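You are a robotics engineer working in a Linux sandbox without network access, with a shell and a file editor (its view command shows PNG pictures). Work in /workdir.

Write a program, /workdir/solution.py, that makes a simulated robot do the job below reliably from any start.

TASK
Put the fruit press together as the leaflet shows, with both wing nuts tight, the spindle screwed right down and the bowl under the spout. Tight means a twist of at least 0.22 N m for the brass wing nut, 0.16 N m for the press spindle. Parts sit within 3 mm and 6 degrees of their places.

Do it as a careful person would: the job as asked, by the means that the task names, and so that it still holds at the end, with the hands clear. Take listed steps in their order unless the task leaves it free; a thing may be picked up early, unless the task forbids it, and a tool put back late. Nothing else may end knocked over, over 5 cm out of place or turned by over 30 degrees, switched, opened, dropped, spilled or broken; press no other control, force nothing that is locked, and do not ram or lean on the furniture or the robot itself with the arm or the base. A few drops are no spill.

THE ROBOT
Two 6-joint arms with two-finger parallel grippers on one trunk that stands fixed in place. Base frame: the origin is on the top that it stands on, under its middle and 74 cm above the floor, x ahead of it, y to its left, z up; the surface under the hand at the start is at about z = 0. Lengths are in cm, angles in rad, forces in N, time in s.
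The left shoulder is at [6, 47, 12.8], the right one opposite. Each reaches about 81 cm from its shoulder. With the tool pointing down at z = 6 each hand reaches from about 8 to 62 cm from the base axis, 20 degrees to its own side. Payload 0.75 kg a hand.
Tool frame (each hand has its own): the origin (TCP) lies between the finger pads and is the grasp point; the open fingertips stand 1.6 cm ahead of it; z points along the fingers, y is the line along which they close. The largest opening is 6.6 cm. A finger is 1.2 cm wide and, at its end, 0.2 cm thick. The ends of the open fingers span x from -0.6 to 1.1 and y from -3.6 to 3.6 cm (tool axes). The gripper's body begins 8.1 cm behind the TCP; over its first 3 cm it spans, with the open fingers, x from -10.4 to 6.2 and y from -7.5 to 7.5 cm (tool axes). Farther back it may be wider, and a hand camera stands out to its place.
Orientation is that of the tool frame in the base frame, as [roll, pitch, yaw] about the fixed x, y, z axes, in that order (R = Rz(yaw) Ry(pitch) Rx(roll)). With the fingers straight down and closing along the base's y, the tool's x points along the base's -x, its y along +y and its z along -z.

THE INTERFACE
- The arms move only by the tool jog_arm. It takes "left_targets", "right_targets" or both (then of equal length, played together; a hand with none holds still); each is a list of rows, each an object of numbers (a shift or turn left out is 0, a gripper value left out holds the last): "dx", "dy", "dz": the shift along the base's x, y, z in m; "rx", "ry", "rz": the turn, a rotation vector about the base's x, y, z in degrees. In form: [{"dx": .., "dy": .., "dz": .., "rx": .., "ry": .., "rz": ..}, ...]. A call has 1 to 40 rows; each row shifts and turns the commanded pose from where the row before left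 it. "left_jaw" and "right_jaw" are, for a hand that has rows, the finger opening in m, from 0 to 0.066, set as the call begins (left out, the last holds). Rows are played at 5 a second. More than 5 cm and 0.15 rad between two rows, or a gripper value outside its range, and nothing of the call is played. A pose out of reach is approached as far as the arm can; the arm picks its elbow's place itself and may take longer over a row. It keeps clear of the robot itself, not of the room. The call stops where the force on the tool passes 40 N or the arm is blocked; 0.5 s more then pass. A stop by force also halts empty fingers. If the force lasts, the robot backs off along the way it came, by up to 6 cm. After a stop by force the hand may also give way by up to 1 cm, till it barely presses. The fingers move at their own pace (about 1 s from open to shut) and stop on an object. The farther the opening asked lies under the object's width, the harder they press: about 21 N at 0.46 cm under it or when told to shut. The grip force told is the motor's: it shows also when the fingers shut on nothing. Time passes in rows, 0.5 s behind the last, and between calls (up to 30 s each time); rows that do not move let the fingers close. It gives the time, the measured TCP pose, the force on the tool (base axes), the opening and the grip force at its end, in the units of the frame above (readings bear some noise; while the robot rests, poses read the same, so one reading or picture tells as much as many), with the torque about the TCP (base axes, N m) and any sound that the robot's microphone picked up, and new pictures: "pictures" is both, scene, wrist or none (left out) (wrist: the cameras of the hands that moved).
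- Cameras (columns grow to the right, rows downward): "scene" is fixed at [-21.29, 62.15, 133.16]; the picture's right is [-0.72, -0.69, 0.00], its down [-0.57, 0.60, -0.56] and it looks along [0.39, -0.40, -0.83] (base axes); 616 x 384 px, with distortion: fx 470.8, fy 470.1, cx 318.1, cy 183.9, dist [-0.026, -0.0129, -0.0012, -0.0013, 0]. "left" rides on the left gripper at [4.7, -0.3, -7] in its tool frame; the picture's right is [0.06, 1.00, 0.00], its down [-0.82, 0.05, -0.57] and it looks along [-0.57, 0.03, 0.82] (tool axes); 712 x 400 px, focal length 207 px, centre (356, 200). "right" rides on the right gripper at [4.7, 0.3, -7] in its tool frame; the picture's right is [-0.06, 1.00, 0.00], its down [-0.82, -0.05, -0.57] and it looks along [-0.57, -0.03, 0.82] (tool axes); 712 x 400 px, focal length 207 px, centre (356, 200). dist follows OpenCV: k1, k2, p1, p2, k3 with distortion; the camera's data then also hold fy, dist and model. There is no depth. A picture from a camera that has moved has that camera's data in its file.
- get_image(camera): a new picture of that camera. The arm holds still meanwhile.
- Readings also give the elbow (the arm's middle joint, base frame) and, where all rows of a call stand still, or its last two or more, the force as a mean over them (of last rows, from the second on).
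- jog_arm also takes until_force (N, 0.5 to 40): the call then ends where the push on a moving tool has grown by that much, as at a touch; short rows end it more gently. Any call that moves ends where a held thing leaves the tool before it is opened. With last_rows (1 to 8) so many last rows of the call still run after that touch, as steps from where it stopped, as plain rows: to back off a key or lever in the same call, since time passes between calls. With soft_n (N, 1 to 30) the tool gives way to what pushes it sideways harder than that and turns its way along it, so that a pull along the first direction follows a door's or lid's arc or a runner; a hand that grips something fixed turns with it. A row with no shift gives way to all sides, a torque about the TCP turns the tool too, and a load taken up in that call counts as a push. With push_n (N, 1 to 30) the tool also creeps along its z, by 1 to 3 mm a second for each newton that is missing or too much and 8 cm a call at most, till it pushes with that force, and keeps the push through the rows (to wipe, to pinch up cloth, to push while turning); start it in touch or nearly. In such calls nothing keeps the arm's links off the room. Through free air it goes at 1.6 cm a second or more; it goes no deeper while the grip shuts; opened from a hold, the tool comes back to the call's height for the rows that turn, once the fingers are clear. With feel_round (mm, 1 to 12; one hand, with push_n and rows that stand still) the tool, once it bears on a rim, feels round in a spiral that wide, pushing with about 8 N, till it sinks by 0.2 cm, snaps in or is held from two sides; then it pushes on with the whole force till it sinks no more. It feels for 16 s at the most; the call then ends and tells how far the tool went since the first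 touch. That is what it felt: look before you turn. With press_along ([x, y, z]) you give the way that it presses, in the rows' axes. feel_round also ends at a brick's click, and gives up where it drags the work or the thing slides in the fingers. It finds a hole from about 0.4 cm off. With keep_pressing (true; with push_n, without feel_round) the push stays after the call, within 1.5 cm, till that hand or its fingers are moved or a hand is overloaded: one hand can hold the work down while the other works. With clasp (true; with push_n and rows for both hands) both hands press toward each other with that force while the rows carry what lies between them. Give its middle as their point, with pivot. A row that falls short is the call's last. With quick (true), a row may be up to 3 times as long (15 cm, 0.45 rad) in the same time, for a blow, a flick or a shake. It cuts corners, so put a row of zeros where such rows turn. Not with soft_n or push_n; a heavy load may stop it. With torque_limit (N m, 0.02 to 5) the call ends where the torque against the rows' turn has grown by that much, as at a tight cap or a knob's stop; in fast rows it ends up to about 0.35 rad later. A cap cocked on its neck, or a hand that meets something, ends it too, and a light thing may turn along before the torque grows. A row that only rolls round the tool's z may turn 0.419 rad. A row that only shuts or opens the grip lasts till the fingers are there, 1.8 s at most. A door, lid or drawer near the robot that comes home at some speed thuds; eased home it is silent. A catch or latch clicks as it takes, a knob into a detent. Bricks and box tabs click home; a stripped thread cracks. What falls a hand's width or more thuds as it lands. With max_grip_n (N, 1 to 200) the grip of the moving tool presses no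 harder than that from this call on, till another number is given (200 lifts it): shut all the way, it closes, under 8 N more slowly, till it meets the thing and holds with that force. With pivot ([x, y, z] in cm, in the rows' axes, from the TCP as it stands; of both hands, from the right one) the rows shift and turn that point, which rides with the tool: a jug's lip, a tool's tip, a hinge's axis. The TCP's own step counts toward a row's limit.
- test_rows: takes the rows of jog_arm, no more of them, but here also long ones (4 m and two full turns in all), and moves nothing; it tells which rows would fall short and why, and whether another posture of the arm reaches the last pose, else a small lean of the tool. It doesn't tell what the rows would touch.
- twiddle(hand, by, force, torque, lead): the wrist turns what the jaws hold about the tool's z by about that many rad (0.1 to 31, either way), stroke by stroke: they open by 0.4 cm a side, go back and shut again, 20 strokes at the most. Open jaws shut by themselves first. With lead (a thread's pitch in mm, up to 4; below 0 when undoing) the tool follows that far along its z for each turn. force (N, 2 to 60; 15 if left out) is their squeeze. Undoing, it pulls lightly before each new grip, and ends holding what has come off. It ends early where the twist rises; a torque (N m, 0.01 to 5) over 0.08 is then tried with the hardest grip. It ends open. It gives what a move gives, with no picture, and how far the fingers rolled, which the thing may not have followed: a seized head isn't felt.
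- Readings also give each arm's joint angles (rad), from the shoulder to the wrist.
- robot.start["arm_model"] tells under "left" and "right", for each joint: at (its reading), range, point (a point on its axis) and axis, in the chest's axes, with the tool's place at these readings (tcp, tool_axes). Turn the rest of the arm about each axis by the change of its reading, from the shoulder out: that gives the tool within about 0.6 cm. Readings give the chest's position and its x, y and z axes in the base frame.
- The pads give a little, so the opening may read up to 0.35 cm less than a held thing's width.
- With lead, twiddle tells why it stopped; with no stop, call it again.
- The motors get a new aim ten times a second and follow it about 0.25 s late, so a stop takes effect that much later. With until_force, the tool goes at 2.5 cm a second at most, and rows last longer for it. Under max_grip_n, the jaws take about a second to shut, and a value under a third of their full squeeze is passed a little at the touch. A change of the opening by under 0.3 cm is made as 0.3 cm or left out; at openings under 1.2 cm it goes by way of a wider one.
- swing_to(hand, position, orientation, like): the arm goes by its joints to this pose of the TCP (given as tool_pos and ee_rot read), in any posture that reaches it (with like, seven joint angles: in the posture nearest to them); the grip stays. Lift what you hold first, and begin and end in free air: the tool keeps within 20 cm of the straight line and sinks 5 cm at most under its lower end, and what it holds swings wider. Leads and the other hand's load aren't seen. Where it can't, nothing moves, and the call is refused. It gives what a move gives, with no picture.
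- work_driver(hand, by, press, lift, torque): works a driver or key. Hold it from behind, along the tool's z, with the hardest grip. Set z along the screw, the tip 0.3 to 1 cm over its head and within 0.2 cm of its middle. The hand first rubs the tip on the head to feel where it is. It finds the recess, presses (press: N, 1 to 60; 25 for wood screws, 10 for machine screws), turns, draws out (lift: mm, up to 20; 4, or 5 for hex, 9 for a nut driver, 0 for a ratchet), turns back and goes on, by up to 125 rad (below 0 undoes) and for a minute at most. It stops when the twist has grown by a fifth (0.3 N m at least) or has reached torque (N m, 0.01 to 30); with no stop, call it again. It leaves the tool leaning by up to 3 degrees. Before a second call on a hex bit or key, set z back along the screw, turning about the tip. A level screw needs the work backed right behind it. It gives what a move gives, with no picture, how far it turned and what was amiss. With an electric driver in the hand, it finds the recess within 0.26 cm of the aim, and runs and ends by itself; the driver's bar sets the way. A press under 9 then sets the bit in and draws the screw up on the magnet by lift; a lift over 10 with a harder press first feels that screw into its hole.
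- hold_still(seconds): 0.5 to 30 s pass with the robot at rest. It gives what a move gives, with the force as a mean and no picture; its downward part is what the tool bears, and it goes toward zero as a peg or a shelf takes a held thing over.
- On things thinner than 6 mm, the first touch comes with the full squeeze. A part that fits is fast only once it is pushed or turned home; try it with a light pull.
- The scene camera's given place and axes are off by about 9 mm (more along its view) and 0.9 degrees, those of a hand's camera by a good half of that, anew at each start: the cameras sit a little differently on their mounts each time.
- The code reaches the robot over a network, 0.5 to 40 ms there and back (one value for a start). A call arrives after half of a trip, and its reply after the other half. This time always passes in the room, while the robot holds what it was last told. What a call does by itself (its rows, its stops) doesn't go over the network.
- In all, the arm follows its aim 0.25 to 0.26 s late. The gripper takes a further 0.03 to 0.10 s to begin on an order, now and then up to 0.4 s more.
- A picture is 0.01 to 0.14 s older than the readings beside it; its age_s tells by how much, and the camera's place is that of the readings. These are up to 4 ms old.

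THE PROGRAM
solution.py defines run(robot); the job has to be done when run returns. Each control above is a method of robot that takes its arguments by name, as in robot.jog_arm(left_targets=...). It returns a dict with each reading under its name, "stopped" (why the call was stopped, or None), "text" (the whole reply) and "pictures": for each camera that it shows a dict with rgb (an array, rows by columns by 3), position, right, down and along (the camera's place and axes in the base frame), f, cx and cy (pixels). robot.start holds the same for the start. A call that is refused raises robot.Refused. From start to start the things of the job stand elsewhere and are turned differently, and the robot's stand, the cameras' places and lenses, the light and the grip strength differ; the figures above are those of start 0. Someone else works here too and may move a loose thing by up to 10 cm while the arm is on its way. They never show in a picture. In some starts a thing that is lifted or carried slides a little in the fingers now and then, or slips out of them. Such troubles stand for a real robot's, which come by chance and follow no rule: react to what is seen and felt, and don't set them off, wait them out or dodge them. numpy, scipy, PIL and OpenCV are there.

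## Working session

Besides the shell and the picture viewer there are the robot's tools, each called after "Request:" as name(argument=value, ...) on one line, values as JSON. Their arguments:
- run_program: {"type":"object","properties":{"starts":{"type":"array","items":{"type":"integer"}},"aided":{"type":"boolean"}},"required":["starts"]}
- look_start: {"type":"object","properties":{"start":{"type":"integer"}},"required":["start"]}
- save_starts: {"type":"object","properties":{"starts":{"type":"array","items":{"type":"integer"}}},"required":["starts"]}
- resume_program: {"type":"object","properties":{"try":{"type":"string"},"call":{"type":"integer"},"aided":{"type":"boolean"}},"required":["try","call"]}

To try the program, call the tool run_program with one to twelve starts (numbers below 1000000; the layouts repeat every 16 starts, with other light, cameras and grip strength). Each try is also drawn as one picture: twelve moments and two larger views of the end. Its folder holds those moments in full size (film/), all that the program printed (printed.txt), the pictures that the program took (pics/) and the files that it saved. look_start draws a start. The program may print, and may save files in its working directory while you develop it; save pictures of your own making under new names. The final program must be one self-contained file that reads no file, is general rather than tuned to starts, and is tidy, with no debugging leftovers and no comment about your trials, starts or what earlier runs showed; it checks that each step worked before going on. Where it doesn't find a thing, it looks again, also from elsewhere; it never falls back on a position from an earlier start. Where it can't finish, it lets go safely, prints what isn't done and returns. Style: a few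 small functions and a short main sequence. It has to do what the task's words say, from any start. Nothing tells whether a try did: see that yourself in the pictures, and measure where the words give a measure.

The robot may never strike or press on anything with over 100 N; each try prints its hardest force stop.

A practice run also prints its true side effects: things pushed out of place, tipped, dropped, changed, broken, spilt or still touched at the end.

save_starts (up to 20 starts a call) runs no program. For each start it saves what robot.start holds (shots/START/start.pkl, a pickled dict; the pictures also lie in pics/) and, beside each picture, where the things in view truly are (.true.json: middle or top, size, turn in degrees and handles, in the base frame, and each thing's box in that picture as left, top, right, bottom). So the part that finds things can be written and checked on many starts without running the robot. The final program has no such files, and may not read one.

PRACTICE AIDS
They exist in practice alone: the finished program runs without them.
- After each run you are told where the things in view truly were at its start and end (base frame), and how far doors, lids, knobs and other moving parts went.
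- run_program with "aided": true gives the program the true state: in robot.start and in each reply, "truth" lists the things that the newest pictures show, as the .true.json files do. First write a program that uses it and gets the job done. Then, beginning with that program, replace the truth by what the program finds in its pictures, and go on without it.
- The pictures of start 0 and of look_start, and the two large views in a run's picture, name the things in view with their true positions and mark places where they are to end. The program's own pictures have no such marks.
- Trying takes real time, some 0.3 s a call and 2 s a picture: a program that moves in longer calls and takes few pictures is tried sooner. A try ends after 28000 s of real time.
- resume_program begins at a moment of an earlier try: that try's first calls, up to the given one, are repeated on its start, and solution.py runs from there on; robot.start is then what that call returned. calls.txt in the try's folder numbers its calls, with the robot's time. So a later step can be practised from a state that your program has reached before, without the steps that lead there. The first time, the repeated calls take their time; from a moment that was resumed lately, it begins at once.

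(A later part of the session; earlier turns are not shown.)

```bash
cd /workdir/dev; ls; wc -l eye.py parts.py arm.py sight.py plan.py hands.py job.py main.py head.txt; cat job.py
```

```text
__pycache__
a1.py
a2.py
a3.py
a4.py
all0.pkl
all1.pkl
all10.pkl
all11.pkl
all12.pkl
all13.pkl
all14.pkl
all15.pkl
all2.pkl
all3.pkl
all4.pkl
all5.pkl
all6.pkl
all7.pkl
all8.pkl
all9.pkl
arm.py
ba.py
build.py
c1.py
c2.py
c3.py
cal0.pkl
cal1.pkl
cal10.pkl
cal11.pkl
cal12.pkl
cal13.pkl
cal14.pkl
cal15.pkl
cal2.pkl
cal3.pkl
cal4.pkl
cal5.pkl
cal6.pkl
cal7.pkl
cal8.pkl
cal9.pkl
d1.py
data.py
dbg.py
dims.py
drops.py
e1.py
e2.py
exp.py
exp_full.py
exp_rows.py
eye.py
f0.py
f1.py
f2.pkl
f2.py
f3.py
fin.py
g1.py
h1.py
hands.py
head.txt
j1.py
j2.py
job.py
k1.py
k2.py
lab.py
lg.py
m1.pkl
m1.py
m2.pkl
m2.py
m3.pkl
m3.py
main.py
models0.py
o1
o2
old.py
parts.py
plan.py
q1.py
q2.py
q3.py
q4.py
r1.py
rec.py
rep.py
replay.py
s1.py
sh.py
sight.py
t1.py
t10.py
t11.py
t2.py
t3.py
t4.py
t5.py
t6.py
t7.py
t8.py
t9.py
tints.pkl
tx.py
vw.py
w0.pkl
w1.pkl
w10.pkl
w11.pkl
w12.pkl
w13.pkl
w14.pkl
w15.pkl
w2.pkl
w3.pkl
w4.pkl
w5.pkl
w6.pkl
w7.pkl
w8.pkl
w9.pkl
  316 eye.py
  110 parts.py
  245 arm.py
  241 sight.py
  231 plan.py
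  345 hands.py
  223 job.py
   28 main.py
   17 head.txt
 1756 total
from hands import *

# ---------------------------------------------------------------- the job

ENTRY = dict(grid=1.4, plate=0, block=0, stave=1.4, hoop=1.4, beam=2.75, nut=0.6, spindle=0.45, bowl=0)
SHORT = dict(hoop=0.7)
LOOSE = ('grid', 'plate', 'block', 'bowl')
PECKS = ((0, 0), (0, 0), (0.12, 0), (-0.12, 0), (0, 0.1), (0, -0.1), (0.24, 0), (-0.24, 0),
         (0.12, 0.1), (-0.12, -0.1), (0.12, -0.1), (-0.12, 0.1), (0.36, 0), (-0.36, 0))
Thread = namedtuple('Thread', 'seat pitch hub fork depth play torque')
THREADS = dict(nut=Thread(17.86, 0.125, 0.92, 0.9, 0.55, 45, 0.22), spindle=Thread(14.2, 0.8, 1.1, 6.2, 1.1, 32, 0.16))


def caught(arm):
    """Start the held part in its thread with a small turn; a light pull tells whether it has taken."""
    arm.slide(at(z=-0.4) @ arm.tool, 0.3)
    arm.slide(at(z=-0.1) @ arm.tool @ arm.grasp @ at(yaw=-6) @ inv(arm.grasp), 0.5)
    start = arm.tool[2, 3]
    for pulls in range(1, 6):
        arm.slide(at(z=0.6) @ arm.tool, 0.4)
        note('caught', arm.tool[2, 3] - start, arm.force)  # dev
        if arm.tool[2, 3] - start > 0.35:
            return False
        if arm.force[2] < -10:
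            break
    arm.slide(at(z=0.9 - 0.6 * pulls) @ arm.tool, 0.4)
    return True


def seat(bench, arm, goal):
    """Put the held part in its place on the press, pecking round about for a place that holds it closely."""
    kind = arm.held.kind
    entry, short = ENTRY[kind], SHORT.get(kind, 0)
    above = at(-2.8, 0, 0.6) @ goal if kind == 'bowl' else at(z=max(LIFT[kind], entry + 1)) @ goal
    heights = [entry - 0.6] * (entry - short > 1) + [short or -0.15] * (1 + (kind == 'spindle'))
    bench.travel(arm, bench.press.T @ above @ inv(arm.grasp))
    bench.hover(arm, bench.sight(bench.inspect(arm)) @ above, 1)
    bench.sight(bench.inspect(arm))
    seen = bench.consensus(arm, goal)
    for k, peck in enumerate([(0, 0)] * 5 if kind in LOOSE else PECKS):
        T = seen @ pose(put(at(yaw=yaw_of(goal @ inv(arm.grasp))), (*peck, 0))) @ goal
        bench.hover(arm, at(z=(0 if kind in LOOSE and k else entry) + 0.35) @ T)
        if bench.lower(arm, T, (0.15, 0.06) if kind in LOOSE else heights):
            off = np.linalg.norm((arm.tool @ arm.grasp - T)[:2, 3])
            if off < 0.1 + 0.03 * k if kind in LOOSE else kind not in THREADS or caught(arm):
                return bench.release(arm)
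        bench.check(arm.slide(at(z=0.6) @ arm.tool, 0.4))
        bench.inspect(arm)
    raise Mishap(f'the {kind} does not go in')


def seat_beam(bench, arm, goal):
    """Thread the beam on the studs. It hides them, so the press is sighted from both sides first."""
    above, offsets = at(z=LIFT['beam']) @ goal, []
    for x in (-5, 5):
        T = bench.press.T @ at(x) @ above @ inv(arm.grasp)
        if reachable(arm.solve(T)):
            bench.travel(arm, T)
            offsets.append(step_of(inv(bench.press.T) @ bench.sight(bench.inspect(arm))))
    seen = bench.press.T @ nudge(np.mean(offsets or [np.zeros(6)], 0))
    for x, y in PECKS:
        T = seen @ goal @ at(x, y)
        bench.hover(arm, at(z=ENTRY['beam'] + 0.8) @ T, 2)
        bench.inspect(arm)
        bench.hover(arm, at(z=ENTRY['beam'] + 0.45) @ T)
        bench.lower(arm, T, [ENTRY['beam'] - 0.5])
        for swing in (0.8, 1.6, 2.4, 0):
            bench.inspect(arm, SLID_GRASP)
            holes = put(arm.held.T, [(POST, 0, 0), (-POST, 0, 0)])
            depth = STUD_TOP - put(inv(seen), holes)[:, 2]
            note('depth', depth, arm.force)  # dev
            if depth.min() > 0.25:
                for height in (1.4, 0.6, -0.1):
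                    bench.lower(arm, seen @ goal, [height])
                    bench.inspect(arm, SLID_GRASP)
                return bench.release(arm)
            if np.ptp(depth) < 0.4 or not swing:
                break
            stud = pose(holes[depth.argmax()])
            way = [stud @ at(z=-down, yaw=side * swing) @ inv(stud) @ arm.tool for down, side in ((0.05, 1), (0.15, -1), (0.2, 0))]
            bench.check(arm.sweep(arm.solve(np.array(way)), 0.08))
        bench.check(arm.slide(at(z=LIFT['beam'] + 1) @ T @ inv(arm.grasp), 0.4))
    raise Mishap('the beam does not go on')


def sits(bench, thing, place):
    """Whether a part is well within the play that its place allows; a screwed one may be down to its seat."""
    off = min((step_of(inv(bench.press.T @ T) @ thing.T) for T in place), key=lambda d: abs(d[5]))
    askew = np.linalg.norm(off[3:5] if len(place) > 8 else off[3:])
    sunk = place[0][2, 3] - THREADS[thing.kind].seat if thing.kind in THREADS else 0
    return np.hypot(*off[:2]) < (0.2 if thing.kind in LOOSE else 0.7) and -0.3 - sunk < off[2] < 0.3 and askew < 0.09


def plan(bench, thing, place, shunned=(), relays=True):
    """The cost, arm, grip and goal of a part's next move, and whether that goal is on the press."""
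    room, kind = bench.room(thing), thing.kind
    if kind in FALLS and thing.T[2, 2] < 0.7:
        return plan_righting(bench, room, thing, shunned)
    goals, stops = [bench.press.T @ at(z=SHORT.get(kind, 0)) @ T for T in place], []
    cost, arm, grip, k = hops(room, bench.arms, thing, GRIPS[kind], goals, stops, shunned)
    if cost > 8 and relays:
        rest, period, _ = RESTS[kind][0]
        stops = stopovers(room, thing.shape, rest, range(0, max(period, 15), 15))
        cost, arm, grip, k = hops(room, bench.arms, thing, GRIPS[kind], goals, stops, shunned)
    return cost, arm, grip, [*place, *stops][k], k < len(place)


def plan_righting(bench, room, thing, shunned):
    """The next move toward standing a fallen part up on the table."""
    fall = max(FALLS[thing.kind], key=lambda fall: fall.rest[2, :3] @ thing.T[2, :3])
    goals, stops = (stopovers(room, thing.shape, rest, range(0, 360, 15)) for rest in (fall.righted, fall.rest))
    cost, arm, grip, k = hops(room, bench.arms, thing, fall.grips, goals, stops, shunned)
    return cost, arm, grip, [*goals, *stops][k], False


def move(bench, thing, place, shunned):
    """Take a part one move on: to its place, or to the table where one grip can't do it."""
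    cost, arm, grip, goal, last = plan(bench, thing, place, shunned)
    note('PLAN', thing.kind, cost, arm.name, grip.width, 'tilt', round(np.degrees(np.arccos(-(thing.T @ grip.T)[2, 2]))), goal[:3, 3], 'up%.1f' % goal[2, 2], last)  # dev
    if cost == np.inf:
        return bench.shove(thing)
    shunned.append((arm, grip))
    bench.take(arm, thing, grip)
    if last:
        (seat_beam if thing.kind == 'beam' else seat)(bench, arm, goal)
        bench.measure(arm, thing, [inv(bench.press.T) @ thing.T, goal])
    else:
        bench.set_down(arm, goal)
    shunned.pop()
    if last and not sits(bench, thing, place):
        note('MISHAP', 'not in place')  # dev
        bench.relocate(thing)


def install(bench, kind, place):
    """Bring a part to its place and screw it down if it has a thread, anew after a mishap."""
    thing = min((t for t in bench.all(kind) if not t.placed), key=lambda t: plan(bench, t, place, relays=False)[0])
    shunned = []
    for _ in range(14):
        try:
            if not sits(bench, thing, place):
                move(bench, thing, place, shunned)
            if sits(bench, thing, place):
                if kind in THREADS:
                    keep(bench, kind + '_in%d' % sum(t.placed for t in bench.all(kind)))  # dev
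                    screw(bench, thing, place[0])
                thing.placed = True
                return
        except Mishap as mishap:
            note('MISHAP', mishap, truth(thing))  # dev
            if isinstance(mishap, Gone) or any(arm.held and not arm.holds for arm in bench.arms):
                del shunned[-1:]
            bench.recover(thing)
    raise Mishap(f'the {kind} could not be put in its place')


def hardest_first(bench, kind):
    """The places of a kind, those first that are the hardest to get at once the others are filled."""
    def cost(place):
        filled = [(SHAPES[kind], bench.press.T @ other[0]) for other in PLACES[kind] if other is not place]
        room = Room([thing.body for thing in bench.things if thing.kind != kind] + filled, bench.extent)
        return min((effort(room, arm, kind, [bench.press.T @ T for T in place], GRIPS[kind])
                    + [grip.cost for grip in GRIPS[kind]]).min() for arm in bench.arms)

    return sorted(PLACES[kind], key=cost, reverse=True) if len(PLACES[kind]) > 1 else PLACES[kind]


def fork(arm, thing):
    """The tool pose, as upright as the reach allows, with the open fingers astride a screwed part, and its tilt."""
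    thread = THREADS[thing.kind]
    away = np.degrees(np.arctan2(*(thing.T[:3, 3] - arm.shoulder)[1::-1]))
    for tilt in range(0, 36, 2):
        rise = max(0, 1.4 * np.sin(np.radians(tilt)) + thread.depth - thread.fork + 0.35)
        centre = pose(put(thing.T, (0, 0, thread.fork + rise))) @ turn('z', away) @ turn('y', -tilt)
        tools = np.array([centre @ turn('z', yaw_of(thing.T) - away + flip) @ DOWN @ at(z=thread.depth - 1.54)
                          for flip in (0, 180)])
        q, back = arm.solve(tools), arm.solve(tools @ at(z=-BACK))
        if span(q).max() < REACH - 1 and span(back).max() < REACH - 0.3 and back[:, 4].max() < HIGH[4] - 0.04:
            return tools[np.where(q[:, 5] > LOW[5], q[:, 5], 9).argmin()], tilt
    return None, np.inf


def stroke(bench, arm, thing):
    """Set the fork on a screwed part, turn it on by half a turn and draw back; True if the twist stopped it."""
    thread, (T, tilt) = THREADS[thing.kind], fork(arm, thing)
    opening = 2 * thread.hub + 0.3 + 1.7 * thread.depth * np.tan(np.radians(tilt))
    if abs(arm.solve(T) - arm.q)[5] > 0.3:
        arm.sweep([arm.solve(T @ at(z=-BACK))])
    arm.slide(T @ at(z=0.3 - BACK))
    arm.settle(T @ at(z=0.3 - BACK), within=0.15, tries=2)
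    stopped = None
    if arm.reach(T @ at(z=-1.2), 0.7) and arm.reach(T @ at(z=-0.2), 0.5):
        arm.settle(T, within=0.15, tries=2)
        arm.play([], hold=2, jaw=opening)
        start = arm.q
        note('fork', tilt, change(T, arm.tool), np.degrees(start[5]))  # dev
        stopped = arm.sweep([np.r_[start[:5], min(start[5] + np.radians(225), 2.85)]], torque_limit=thread.torque + 0.12)
        turned = max(0, np.degrees(arm.q[5] - start[5]) - thread.play)
        note('turned', turned, change(T, arm.tool)[:3], arm.force, bench.link.reply[arm.name + '_ft_torque'], arm.width)  # dev
        arm.sweep([arm.q - [0, 0, 0, 0, 0, 0.3]], jaw=opening + 1)
        thing.T = thing.T @ at(z=-thread.pitch * turned / 360, yaw=-turned)
    else: note('MISHAP', 'fork blocked', change(T, arm.tool), arm.force)  # dev
    if not arm.reach(arm.tool @ at(z=-BACK - put(inv(T), arm.tool[:3, 3])[2]), 1):
        note('MISHAP', 'fork stuck', change(T, arm.tool), arm.force)  # dev
        arm.play([], hold=4, jaw=opening + 2)
        arm.reach(pose((T @ at(z=-BACK))[:3, 3], arm.tool[:3, :3]), 0.7)
    return bool(stopped) and 'torque' in stopped


def screw(bench, thing, goal):
    """Turn a nut or the spindle down till the twist has stopped it twice running on its seat."""
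    thread, stops = THREADS[thing.kind], 0
    arm = min(bench.arms, key=lambda arm: fork(arm, thing)[1])
    bench.travel(arm, fork(arm, thing)[0] @ at(z=-BACK), jaw=2 * thread.hub + 1.5)
    for _ in range(50):
        guesses = [inv(bench.press.T) @ thing.T @ at(yaw=yaw) for yaw in range(0, 180, 20)]
        found = bench.measure(arm, thing, guesses, (0.1, 0.1, 0.4, 0.01, 0.01, 0.3))
        thing.T = bench.press.T @ at(*goal[:2, 3], found[2, 3], yaw_of(found))
        if stops >= 2 and found[2, 3] < thread.seat + 0.25:
            return
        stops = stops + 1 if stroke(bench, arm, thing) else 0
        arm.sweep([arm.solve(fork(arm, thing)[0] @ at(z=-BACK))])
    raise Mishap(f'the {thing.kind} does not get tight')
```

```bash
cd /workdir/dev; cat hands.py main.py head.txt
```

```text
from plan import *
from dbg import *  # dev

# ---------------------------------------------------------------- the work bench: looking, taking, setting down

SURVEY = (((24, 53, 30), 15, 0), ((43, 52, 29), 0, 8), ((38, 30, 30), -25, 12), ((14, 28, 30), -50, 0),
          ((16, 8, 29), -10, 15), ((28, 12, 30), -55, 15), ((38, 20, 29), -85, 20))
SECOND_SURVEY = (((20, 16, 30), -30, 22), ((24, 26, 32), -65, 25), ((36, 8, 30), -35, 14), ((46, 28, 30), -10, 24),
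                 ((42, 50, 30), 45, 20), ((22, 50, 32), 70, 20), ((12, 22, 32), -110, 0), ((30, 40, 34), -15, -8))
KINDS = ('staves', 'stand', 'grid', 'plate', 'block', 'hoop', 'beam', 'nut', 'nut', 'bowl', 'spindle')
PRESS_PLAY = (0.3, 0.3, 0.3, 0.008, 0.008, 0.008)
NEW_GRASP = np.array([0.1, 0.1, 0.15, 0.02, 0.012, 0.02])
SLID_GRASP = np.array([0.03, 0.03, 0.6, 0.02, 0.08, 0.02])
ANY_GRASP = np.array([0.5, 0.15, 0.5, 0.06, 0.1, 0.04])


class Bench:
    def __init__(self, robot):
        self.link = Link(robot)
        self.arms = [Arm(self.link, name) for name in ('left', 'right')]
        self.things, self.press, self.extent = [], None, None

    def all(self, kind):
        return [thing for thing in self.things if thing.kind == kind]

    def others(self, *without):
        return [thing for thing in self.things if thing not in without and thing.kind not in ('mast', 'leaflet')]

    def bodies(self, *without):
        return [thing.body for thing in self.others(*without)]

    def room(self, *without):
        return Room([thing.body for thing in self.things if thing not in without], self.extent)

    def home(self, arm):
        return aimed((24, arm.side * 49, 30), 0)

    def tour(self, stops):
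        """Pictures from high above everything, by one arm after the other."""
        views = []
        for arm in self.arms:
            arm.sweep([arm.solve(self.home(arm))], jaw=6.6)
        for arm in self.arms:
            for (x, y, z), yaw, tilt in stops:
                arm.sweep([arm.solve(aimed((x, arm.side * y, z), arm.side * yaw, tilt))], hold=2, pictures='wrist')
                views.append(arm.view())
            arm.sweep([arm.solve(self.home(arm))])
        return views

    def locate(self, views):
        """Learn the arms' errors and the places of things from views; returns what wasn't found."""
        for arm in self.arms:
            fit_mount(arm, [view for view in views if view.arm is arm][:4])
        self.press = Thing('press', find_press(self.arms, views))
        self.things, missing = [self.press], list(KINDS)
        if self.press.T is None or calibrate(self.arms, views, self.things, (12, 8, 6, 4, 3)) < 0.45:
            return ['press']
        self.extent = table_extent(views)
        for _ in range(2):
            chart = Chart(views, (-4, self.extent[0, 1]), self.extent[1])
            for kind in list(missing):
                thing = find(kind, chart, self.things)
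                if thing:
                    self.things.append(thing)
                    missing.remove(kind)
            calibrate(self.arms, views, self.things, (8, 5, 3, 3))
            if not missing:
                self.things.append(Thing('leaflet', find_leaflet(chart)))
                break
        return missing

    def survey(self):
        """Look over the table, a second time from elsewhere if something is missing."""
        views = self.tour(SURVEY)
        missing = self.locate(views) and self.locate(views + self.tour(SECOND_SURVEY))
        if missing:
            raise Mishap('not found: ' + ', '.join(missing))
        rack = self.all('staves')[0]
        self.things.remove(rack)
        self.things += [Thing('rack', rack.T), Thing('mast', UPRIGHT)]
        self.things += [Thing('stave', rack.T @ slot) for slot in SLOTS]

    def overlook(self, p, spare=None):
        """Pictures of a point's surroundings from above, from as many sides as the arms reach."""
        views = []
        for arm in self.arms:
            away = np.degrees(np.arctan2(*(p - arm.shoulder)[1::-1]))
            for side in (-1, 1):
                poses = [aimed(put(at(*p[:2], 0, away), (-back, 8 * side, 28)), away - 20 * side, tilt)
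                         for back, tilt in ((6, 0), (10, 12), (16, 25))]
                q = arm.solve(np.array(poses))
                good = reachable(q, 0.5) & (clearance(self.room(spare), arm, q, 6.6) > 1.5)
                if good.any():
                    self.travel(arm, poses[good.argmax()], spare, 6.6)
                    views.append(arm.look())
        return views

    def refit(self, thing, views):
        """The pose of a thing that is still on the press or back in its holder, or None."""
        for holder, guess, play in [(self.press, thing.T, PROPPED), (self.all('rack')[0], thing.origin, IN_SLOT),
                                    (self.all('stand')[0], thing.origin, ROLLED)]:
            if holder.covers(guess[:3, 3]):
                T, support = fit(views, thing.shape, guess, play, self.bodies(thing))
                note('REFIT', thing.kind, support, evidence(views, thing.shape, T, self.bodies(thing)), change(guess, T), truth(thing))  # dev
                if support > 0.42 and evidence(views, thing.shape, T, self.bodies(thing)) > 0.22:
                    return T
        return None

    def seek(self, thing, views, xs, ys):
        """The pose of a thing that lies anyhow on the table, the press's board or the rack, or None."""
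        falls, others = [fall.rest for fall in FALLS.get(thing.kind, ())], self.others(thing)
        for base in (None, self.press, *self.all('rack')):
            level = LEVELS[base.kind][0] if base else 0
            chart = Chart(views, xs, ys, 0.3, self.bodies(thing), level)
            found = find(thing.kind, chart, others, falls, others, base)
            if found:
                return found.T
        return None

    def relocate(self, thing):
        """Look for a thing round where it was last seen, then all over the table."""
        views, (x, y, _) = self.overlook(thing.middle, thing), thing.middle
        if self.press.covers(thing.middle):
            for view in views:
                view.T = self.press.T @ inv(self.sight(view)) @ view.T
        T = self.refit(thing, views)
        if T is None:
            T = self.seek(thing, views, (x - 24, x + 24), (y - 24, y + 24))
        for stops in (SURVEY, SECOND_SURVEY):
            if T is None:
                self.go_home(thing)
                views += self.tour(stops)
                T = self.seek(thing, views, (-4, self.extent[0, 1]), self.extent[1])
        if T is None:
            note('RELOCATE', thing.kind, 'LOST', truth(thing))  # dev
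            raise Mishap(f'the {thing.kind} is lost')
        thing.T = T
        note('RELOCATE', thing.kind, thing.middle, 't%d' % np.degrees(np.arccos(T[2, 2])), truth(thing))  # dev
        for view in views[:4]: show(view, [thing.body], self.bodies(thing), tag='_%d' % views.index(view))  # dev

    def go_home(self, spare=None, but=None):
        for arm in self.arms:
            if arm is not but and np.linalg.norm((arm.tool - self.home(arm))[:3, 3]) > 6:
                self.go(arm, self.home(arm), spare)

    def travel(self, arm, T, spare=None, jaw=None):
        """Bring the tool to T by a way that touches nothing (but spare), the other arm out of the way."""
        self.go_home(spare, arm)
        self.go(arm, T, spare, jaw)

    def go(self, arm, T, spare=None, jaw=None):
        load = put(arm.grasp, part_points(arm.held.shape)) if arm.held else None
        goal, room = arm.solve(T), self.room(arm.held, spare)
        for _ in range(3):
            legs = reachable(goal, -0.5) and route(room, arm, goal, max(arm.width, jaw or 0), load)
            if not legs:
                raise Mishap('no free way')
            starts = [arm.q] + [q for q, _ in legs]
            path = [arm.spaced([a, b], np.clip(1.6 * gap, 0.7, 4)) for a, (b, gap) in zip(starts, legs)]
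            note('travel', arm.name, [round(float(g), 1) for _, g in legs], sum(map(len, path)))  # dev
            stopped = arm.play(np.vstack(path), jaw=jaw)
            if stopped != FELL_SHORT:
                break
            if span(arm.q) > REACH:
                arm.play([arm.q + [0, -0.2, 0.4, 0, -0.2, 0]])
        self.check(stopped)

    def check(self, stopped):
        if stopped:
            raise Mishap(stopped)

    def spot(self, arm, thing, reaches=(16, 10, 6, 3, 3)):
        """Look at a thing from near by and correct its pose; returns how it appears from here."""
        view = arm.look()
        lean = 0.03 if thing.kind == 'spindle' else 0.008
        T, support = fit([view], thing.shape, thing.T, (1, 1, 0.15, lean, lean, 0.2), self.bodies(thing), reaches=reaches)
        note('spot', thing.kind, support, change(thing.T, T))  # dev
        show(view, [(thing.shape, T)], self.bodies(thing))  # dev
        if support < 0.35:
            raise Gone(f'the {thing.kind} is not where it was')
        thing.T = on_table(thing.T, [*(T - thing.T)[:2, 3], step_of(T @ inv(thing.T))[5]])
        return T

    def take(self, arm, thing, grip):
        """Grasp a thing and lift it clear."""
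        starts = [thing.T @ grip.T @ at(z=-back) for back in (8, 6, 4, BACK)]
        q = arm.solve(np.array(starts))
        roomy = reachable(q) & (clearance(self.room(), arm, q, 6.6) > 0.8)
        self.travel(arm, starts[roomy.argmax() if roomy.any() else -1], jaw=6.6 if roomy.any() else grip.opening)
        T = self.spot(arm, thing) @ grip.T
        self.check(arm.slide(T @ at(z=-BACK), 1.2, jaw=grip.opening, hold=3))
        seen = self.spot(arm, thing, (8, 5, 3, 3))
        T = at(z=max(0, (thing.T - seen)[2, 3])) @ seen @ grip.T
        arm.settle(T @ at(z=0.2 - BACK), within=0.1)
        self.check(arm.slide(T @ at(z=-0.4), 0.6))
        arrived = arm.settle(T, within=0.1, tries=3) < 0.5
        note('at grasp', change(T, arm.tool), arm.force)  # dev
        if arm.force[2] > 8:
            arm.slide(at(z=0.15) @ arm.tool)
        if arrived:
            arm.play([], hold=1, jaw=0)
            arm.play([], hold=2)
        note('width', arm.width)  # dev
        if not -0.5 < arm.width - grip.width < 0.3:
            arm.play([], hold=4, jaw=grip.opening)
            arm.slide(T @ at(z=-BACK))
            raise Mishap(f'the fingers missed the {thing.kind}')
        off = step_of(inv(arm.tool @ pose(PAD)) @ seen @ grip.T @ pose(PAD))
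        arm.grasp = pose(PAD) @ nudge(off * [1, 0, 1, 0, 1, 0]) @ inv(grip.T @ pose(PAD))
        arm.held, arm.grip, thing.origin = thing, grip, thing.T
        self.check(arm.slide(at(z=LIFT[thing.kind]) @ T, 0.6))
        self.inspect(arm, NEW_GRASP)

    def inspect(self, arm, play=NEW_GRASP / 5):
        """Look how the held thing sits in the fingers, where it may have slid; returns the view."""
        view, tool, thing = arm.look(), arm.tool, arm.held
        pads = tool @ pose(PAD) @ spin(1, np.arctan2(-tool[2, 0], -tool[2, 2]))

        def attempt(sigma, doubt, drop=0.0, pitch=0.0, yaw=0.0):
            guess = pads @ nudge([0, 0, drop, 0, pitch, yaw]) @ inv(pads) @ tool @ arm.grasp
            reaches = (14, 9, 5, 3, 3) if doubt else (6, 4, 3)
            T, support = fit([view], thing.shape, guess, sigma, self.bodies(thing), pads, reaches)
            return T, support - doubt

        fits = [attempt(play, 0), attempt(SLID_GRASP, 0.03), attempt(SLID_GRASP, 0.03, 0.7)]
        fits.append(attempt(ANY_GRASP, 0.1, 0.3))
        if max(support for _, support in fits) < 0.42:
            fits += [attempt(ANY_GRASP, 0.1, 0, *turned) for turned in itertools.product((-0.25, 0, 0.25), repeat=2)]
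        T, support = max(fits, key=lambda found: found[1])
        note('held' if T is fits[0][0] else 'SLID', np.array([f[1] for f in fits]), change(np.eye(4), inv(pads) @ T @ inv(tool @ arm.grasp) @ pads), hang(arm))  # dev
        show(view, [(thing.shape, T)], self.bodies(thing))  # dev
        if support < 0.25 or not arm.holds:
            raise Mishap(f'the {thing.kind} is not in the fingers as it should be')
        arm.grasp, thing.T = inv(tool) @ T, T
        return view

    def sight(self, view):
        """Where the press appears in a view, which shows the small errors of the arm's present posture."""
        T, support = fit([view], self.press.shape, self.press.T, PRESS_PLAY, self.bodies(self.press),
                         self.press.T @ at(z=10), (10, 6, 3, 3))
        note('press', support, change(self.press.T @ at(z=10), T @ at(z=10)))  # dev
        show(view, [(self.press.shape, T)] + [a.held.body for a in self.arms if a.held], self.bodies(self.press))  # dev
        view.arm.sightings.append(T if support > 0.3 else self.press.T)
        return view.arm.sightings[-1]

    def consensus(self, arm, place):
        """The pose of the press that an arm's last two sightings and all its earlier ones agree on, round a place."""
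        near = self.press.T @ pose(place[:3, 3])
        steps = [step_of(inv(near) @ T @ pose(place[:3, 3])) for T in arm.sightings]
        return near @ nudge(np.median([*steps[-2:], np.median(steps, 0)], 0)) @ pose(-place[:3, 3])

    def hover(self, arm, goal, tries=4):
        """Line the held thing up with a pose."""
        T, foot = goal @ inv(arm.grasp), arm.grasp[:3, 3]
        if not reachable(arm.solve(T), -0.5):
            raise Mishap('out of reach')
        if np.linalg.norm(put(arm.tool, foot) - put(T, foot)) > 0.3:
            self.check(arm.slide(T, 0.5))
        arm.settle(T, foot, tries=tries, lever=max(3, arm.held.shape.corners[:, 0].max()))
        note('hover', change(goal, arm.tool @ arm.grasp), truth(arm.held, self.press))  # dev

    def lower(self, arm, T, heights):
        """Bring the held thing straight down to T by way of these heights over it; False if it sticks."""
        for height in heights:
            self.check(arm.slide(at(z=height) @ T @ inv(arm.grasp), 0.3))
            note('lower', height, change(T, arm.tool @ arm.grasp), arm.force, truth(arm.held, self.press))  # dev
            if (arm.tool @ arm.grasp)[2, 3] - T[2, 3] > max(height, 0) + 0.35:
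                return False
        return True

    def release(self, arm):
        """Open the fingers and draw them back."""
        arm.held.T, arm.held = arm.tool @ arm.grasp, None
        arm.play([], hold=5, jaw=arm.grip.opening)
        self.check(arm.slide(arm.tool @ at(z=-BACK), 0.7))

    def set_down(self, arm, T, look=True):
        """Put the held thing on the table. One that is let go leaning has to be found anew."""
        thing = arm.held
        self.travel(arm, at(z=2) @ T @ inv(arm.grasp))
        if look:
            self.inspect(arm)
        self.hover(arm, at(z=0.5 if look else 1.5) @ T, 1)
        self.lower(arm, T, [-0.1] if look else [0.9, 0.4, -0.1])
        self.release(arm)
        thing.T = T
        if 0.05 < abs(T[2, 2]) < 0.95:
            self.relocate(thing)
        else:
            self.spot(arm, thing)

    def put_away(self, arm):
        """Put the held thing down where there is room, if need be where it came from."""
        thing, room = arm.held, self.room(arm.held)
        stops = stopovers(room, thing.shape, RESTS[thing.kind][0][0], range(0, 360, 20)) + [thing.origin]
        cost = effort(room, arm, thing.kind, stops, [arm.grip._replace(T=inv(arm.grasp))])[:, 0]
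        cost += [np.linalg.norm((T @ inv(arm.grasp) - arm.tool)[:3]) / 20 for T in stops]
        cost[-1] = min(cost[-1] + 5, 99)
        for k in cost.argsort()[:3]:
            try:
                return self.set_down(arm, stops[k], look=k == cost.argmin())
            except Mishap:
                if not (arm.held and arm.holds):
                    raise

    def shove(self, thing):
        """Push a thing that can't be grasped where it lies into the open."""
        _, arm, tools = max(shoves(self.room(thing), self.arms, thing), key=lambda way: way[0], default=(0, None, None))
        if not arm or self.press.covers(thing.middle) and thing.middle[2] > FLOOR:
            raise Mishap(f'the {thing.kind} is out of reach')
        note('SHOVE', arm.name, tools[1][:3, 3], tools[-1][:3, 3])  # dev
        self.travel(arm, tools[0], jaw=0)
        arm.settle(tools[0], within=0.1)
        if arm.reach(tools[1], 0.6):
            arm.slide(tools[-1], 0.6)
        self.check(arm.slide(at(z=4) @ arm.tool))
        self.relocate(thing)

    def recover(self, thing):
        """After a mishap: empty the hands and find the thing again."""
        for arm in self.arms:
            if arm.held:
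                arm.play([], hold=3)
                thing.T = arm.tool @ arm.grasp
                if arm.holds:
                    try:
                        return self.put_away(arm)
                    except Mishap:
                        pass
                arm.held = None
                arm.slide(at(z=2) @ arm.tool)
        self.relocate(thing)

    def measure(self, arm, thing, guesses, play=(0.4, 0.4, 0.4, 0.06, 0.06, 0.1)):
        """Look at a thing on the press; its pose and the guesses at it are in the press's frame."""
        view = arm.look()
        seen = self.sight(view)
        T, support = max((fit([view], thing.shape, seen @ guess, play, self.bodies(thing), reaches=(12, 8, 5, 3, 3))
                          for guess in guesses), key=lambda found: found[1])
        note('measure', thing.kind, support, (inv(seen) @ T)[:3, 3], yaw_of(inv(seen) @ T), np.degrees(np.arccos(T[2, 2])), truth(thing, self.press))  # dev
        show(view, [(thing.shape, T), (self.press.shape, seen)], self.bodies(thing, self.press))  # dev
        if support < 0.3:
            raise Gone(f'the {thing.kind} is not where it was put')
        thing.T = self.press.T @ inv(seen) @ T
        return inv(seen) @ T
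from job import *


def withdraw(bench):
    """Leave the hands empty and clear of the work."""
    for arm in bench.arms:
        try:
            if arm.held and arm.holds:
                bench.put_away(arm)
        except Mishap as mishap:
            print(f'The {arm.name} hand could not put its part away: {mishap}.')
    try:
        bench.go_home()
    except Mishap as mishap:
        print(f'The hands could not go home: {mishap}.')


def run(robot):
    bench, left = Bench(robot), list(PLACES)
    try:
        bench.survey()
        for kind in PLACES:
            for place in hardest_first(bench, kind):
                install(bench, kind, place)
            left.remove(kind)
    except Mishap as mishap:
        print(f'Stopped: {mishap}. Not done: {", ".join(left)}.')
    withdraw(bench)
"""Puts the fruit press together.

The hand cameras survey the table. Models of the parts are fitted to the edges in their pictures, which also gives
the errors of the arms' readings. Each part is then taken, lined up by sight and put in its place in the order of the
leaflet, and looked at again. The wing nuts and the spindle are turned by the open fingers, as by a fork, till their
twist stops the wrist. Lengths are in cm.
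"""
import copy
import itertools
from collections import namedtuple

import cv2
import numpy as np
from scipy.optimize import least_squares, linprog
from scipy.sparse.csgraph import dijkstra
from scipy.spatial import Delaunay
from scipy.spatial.transform import Rotation
```

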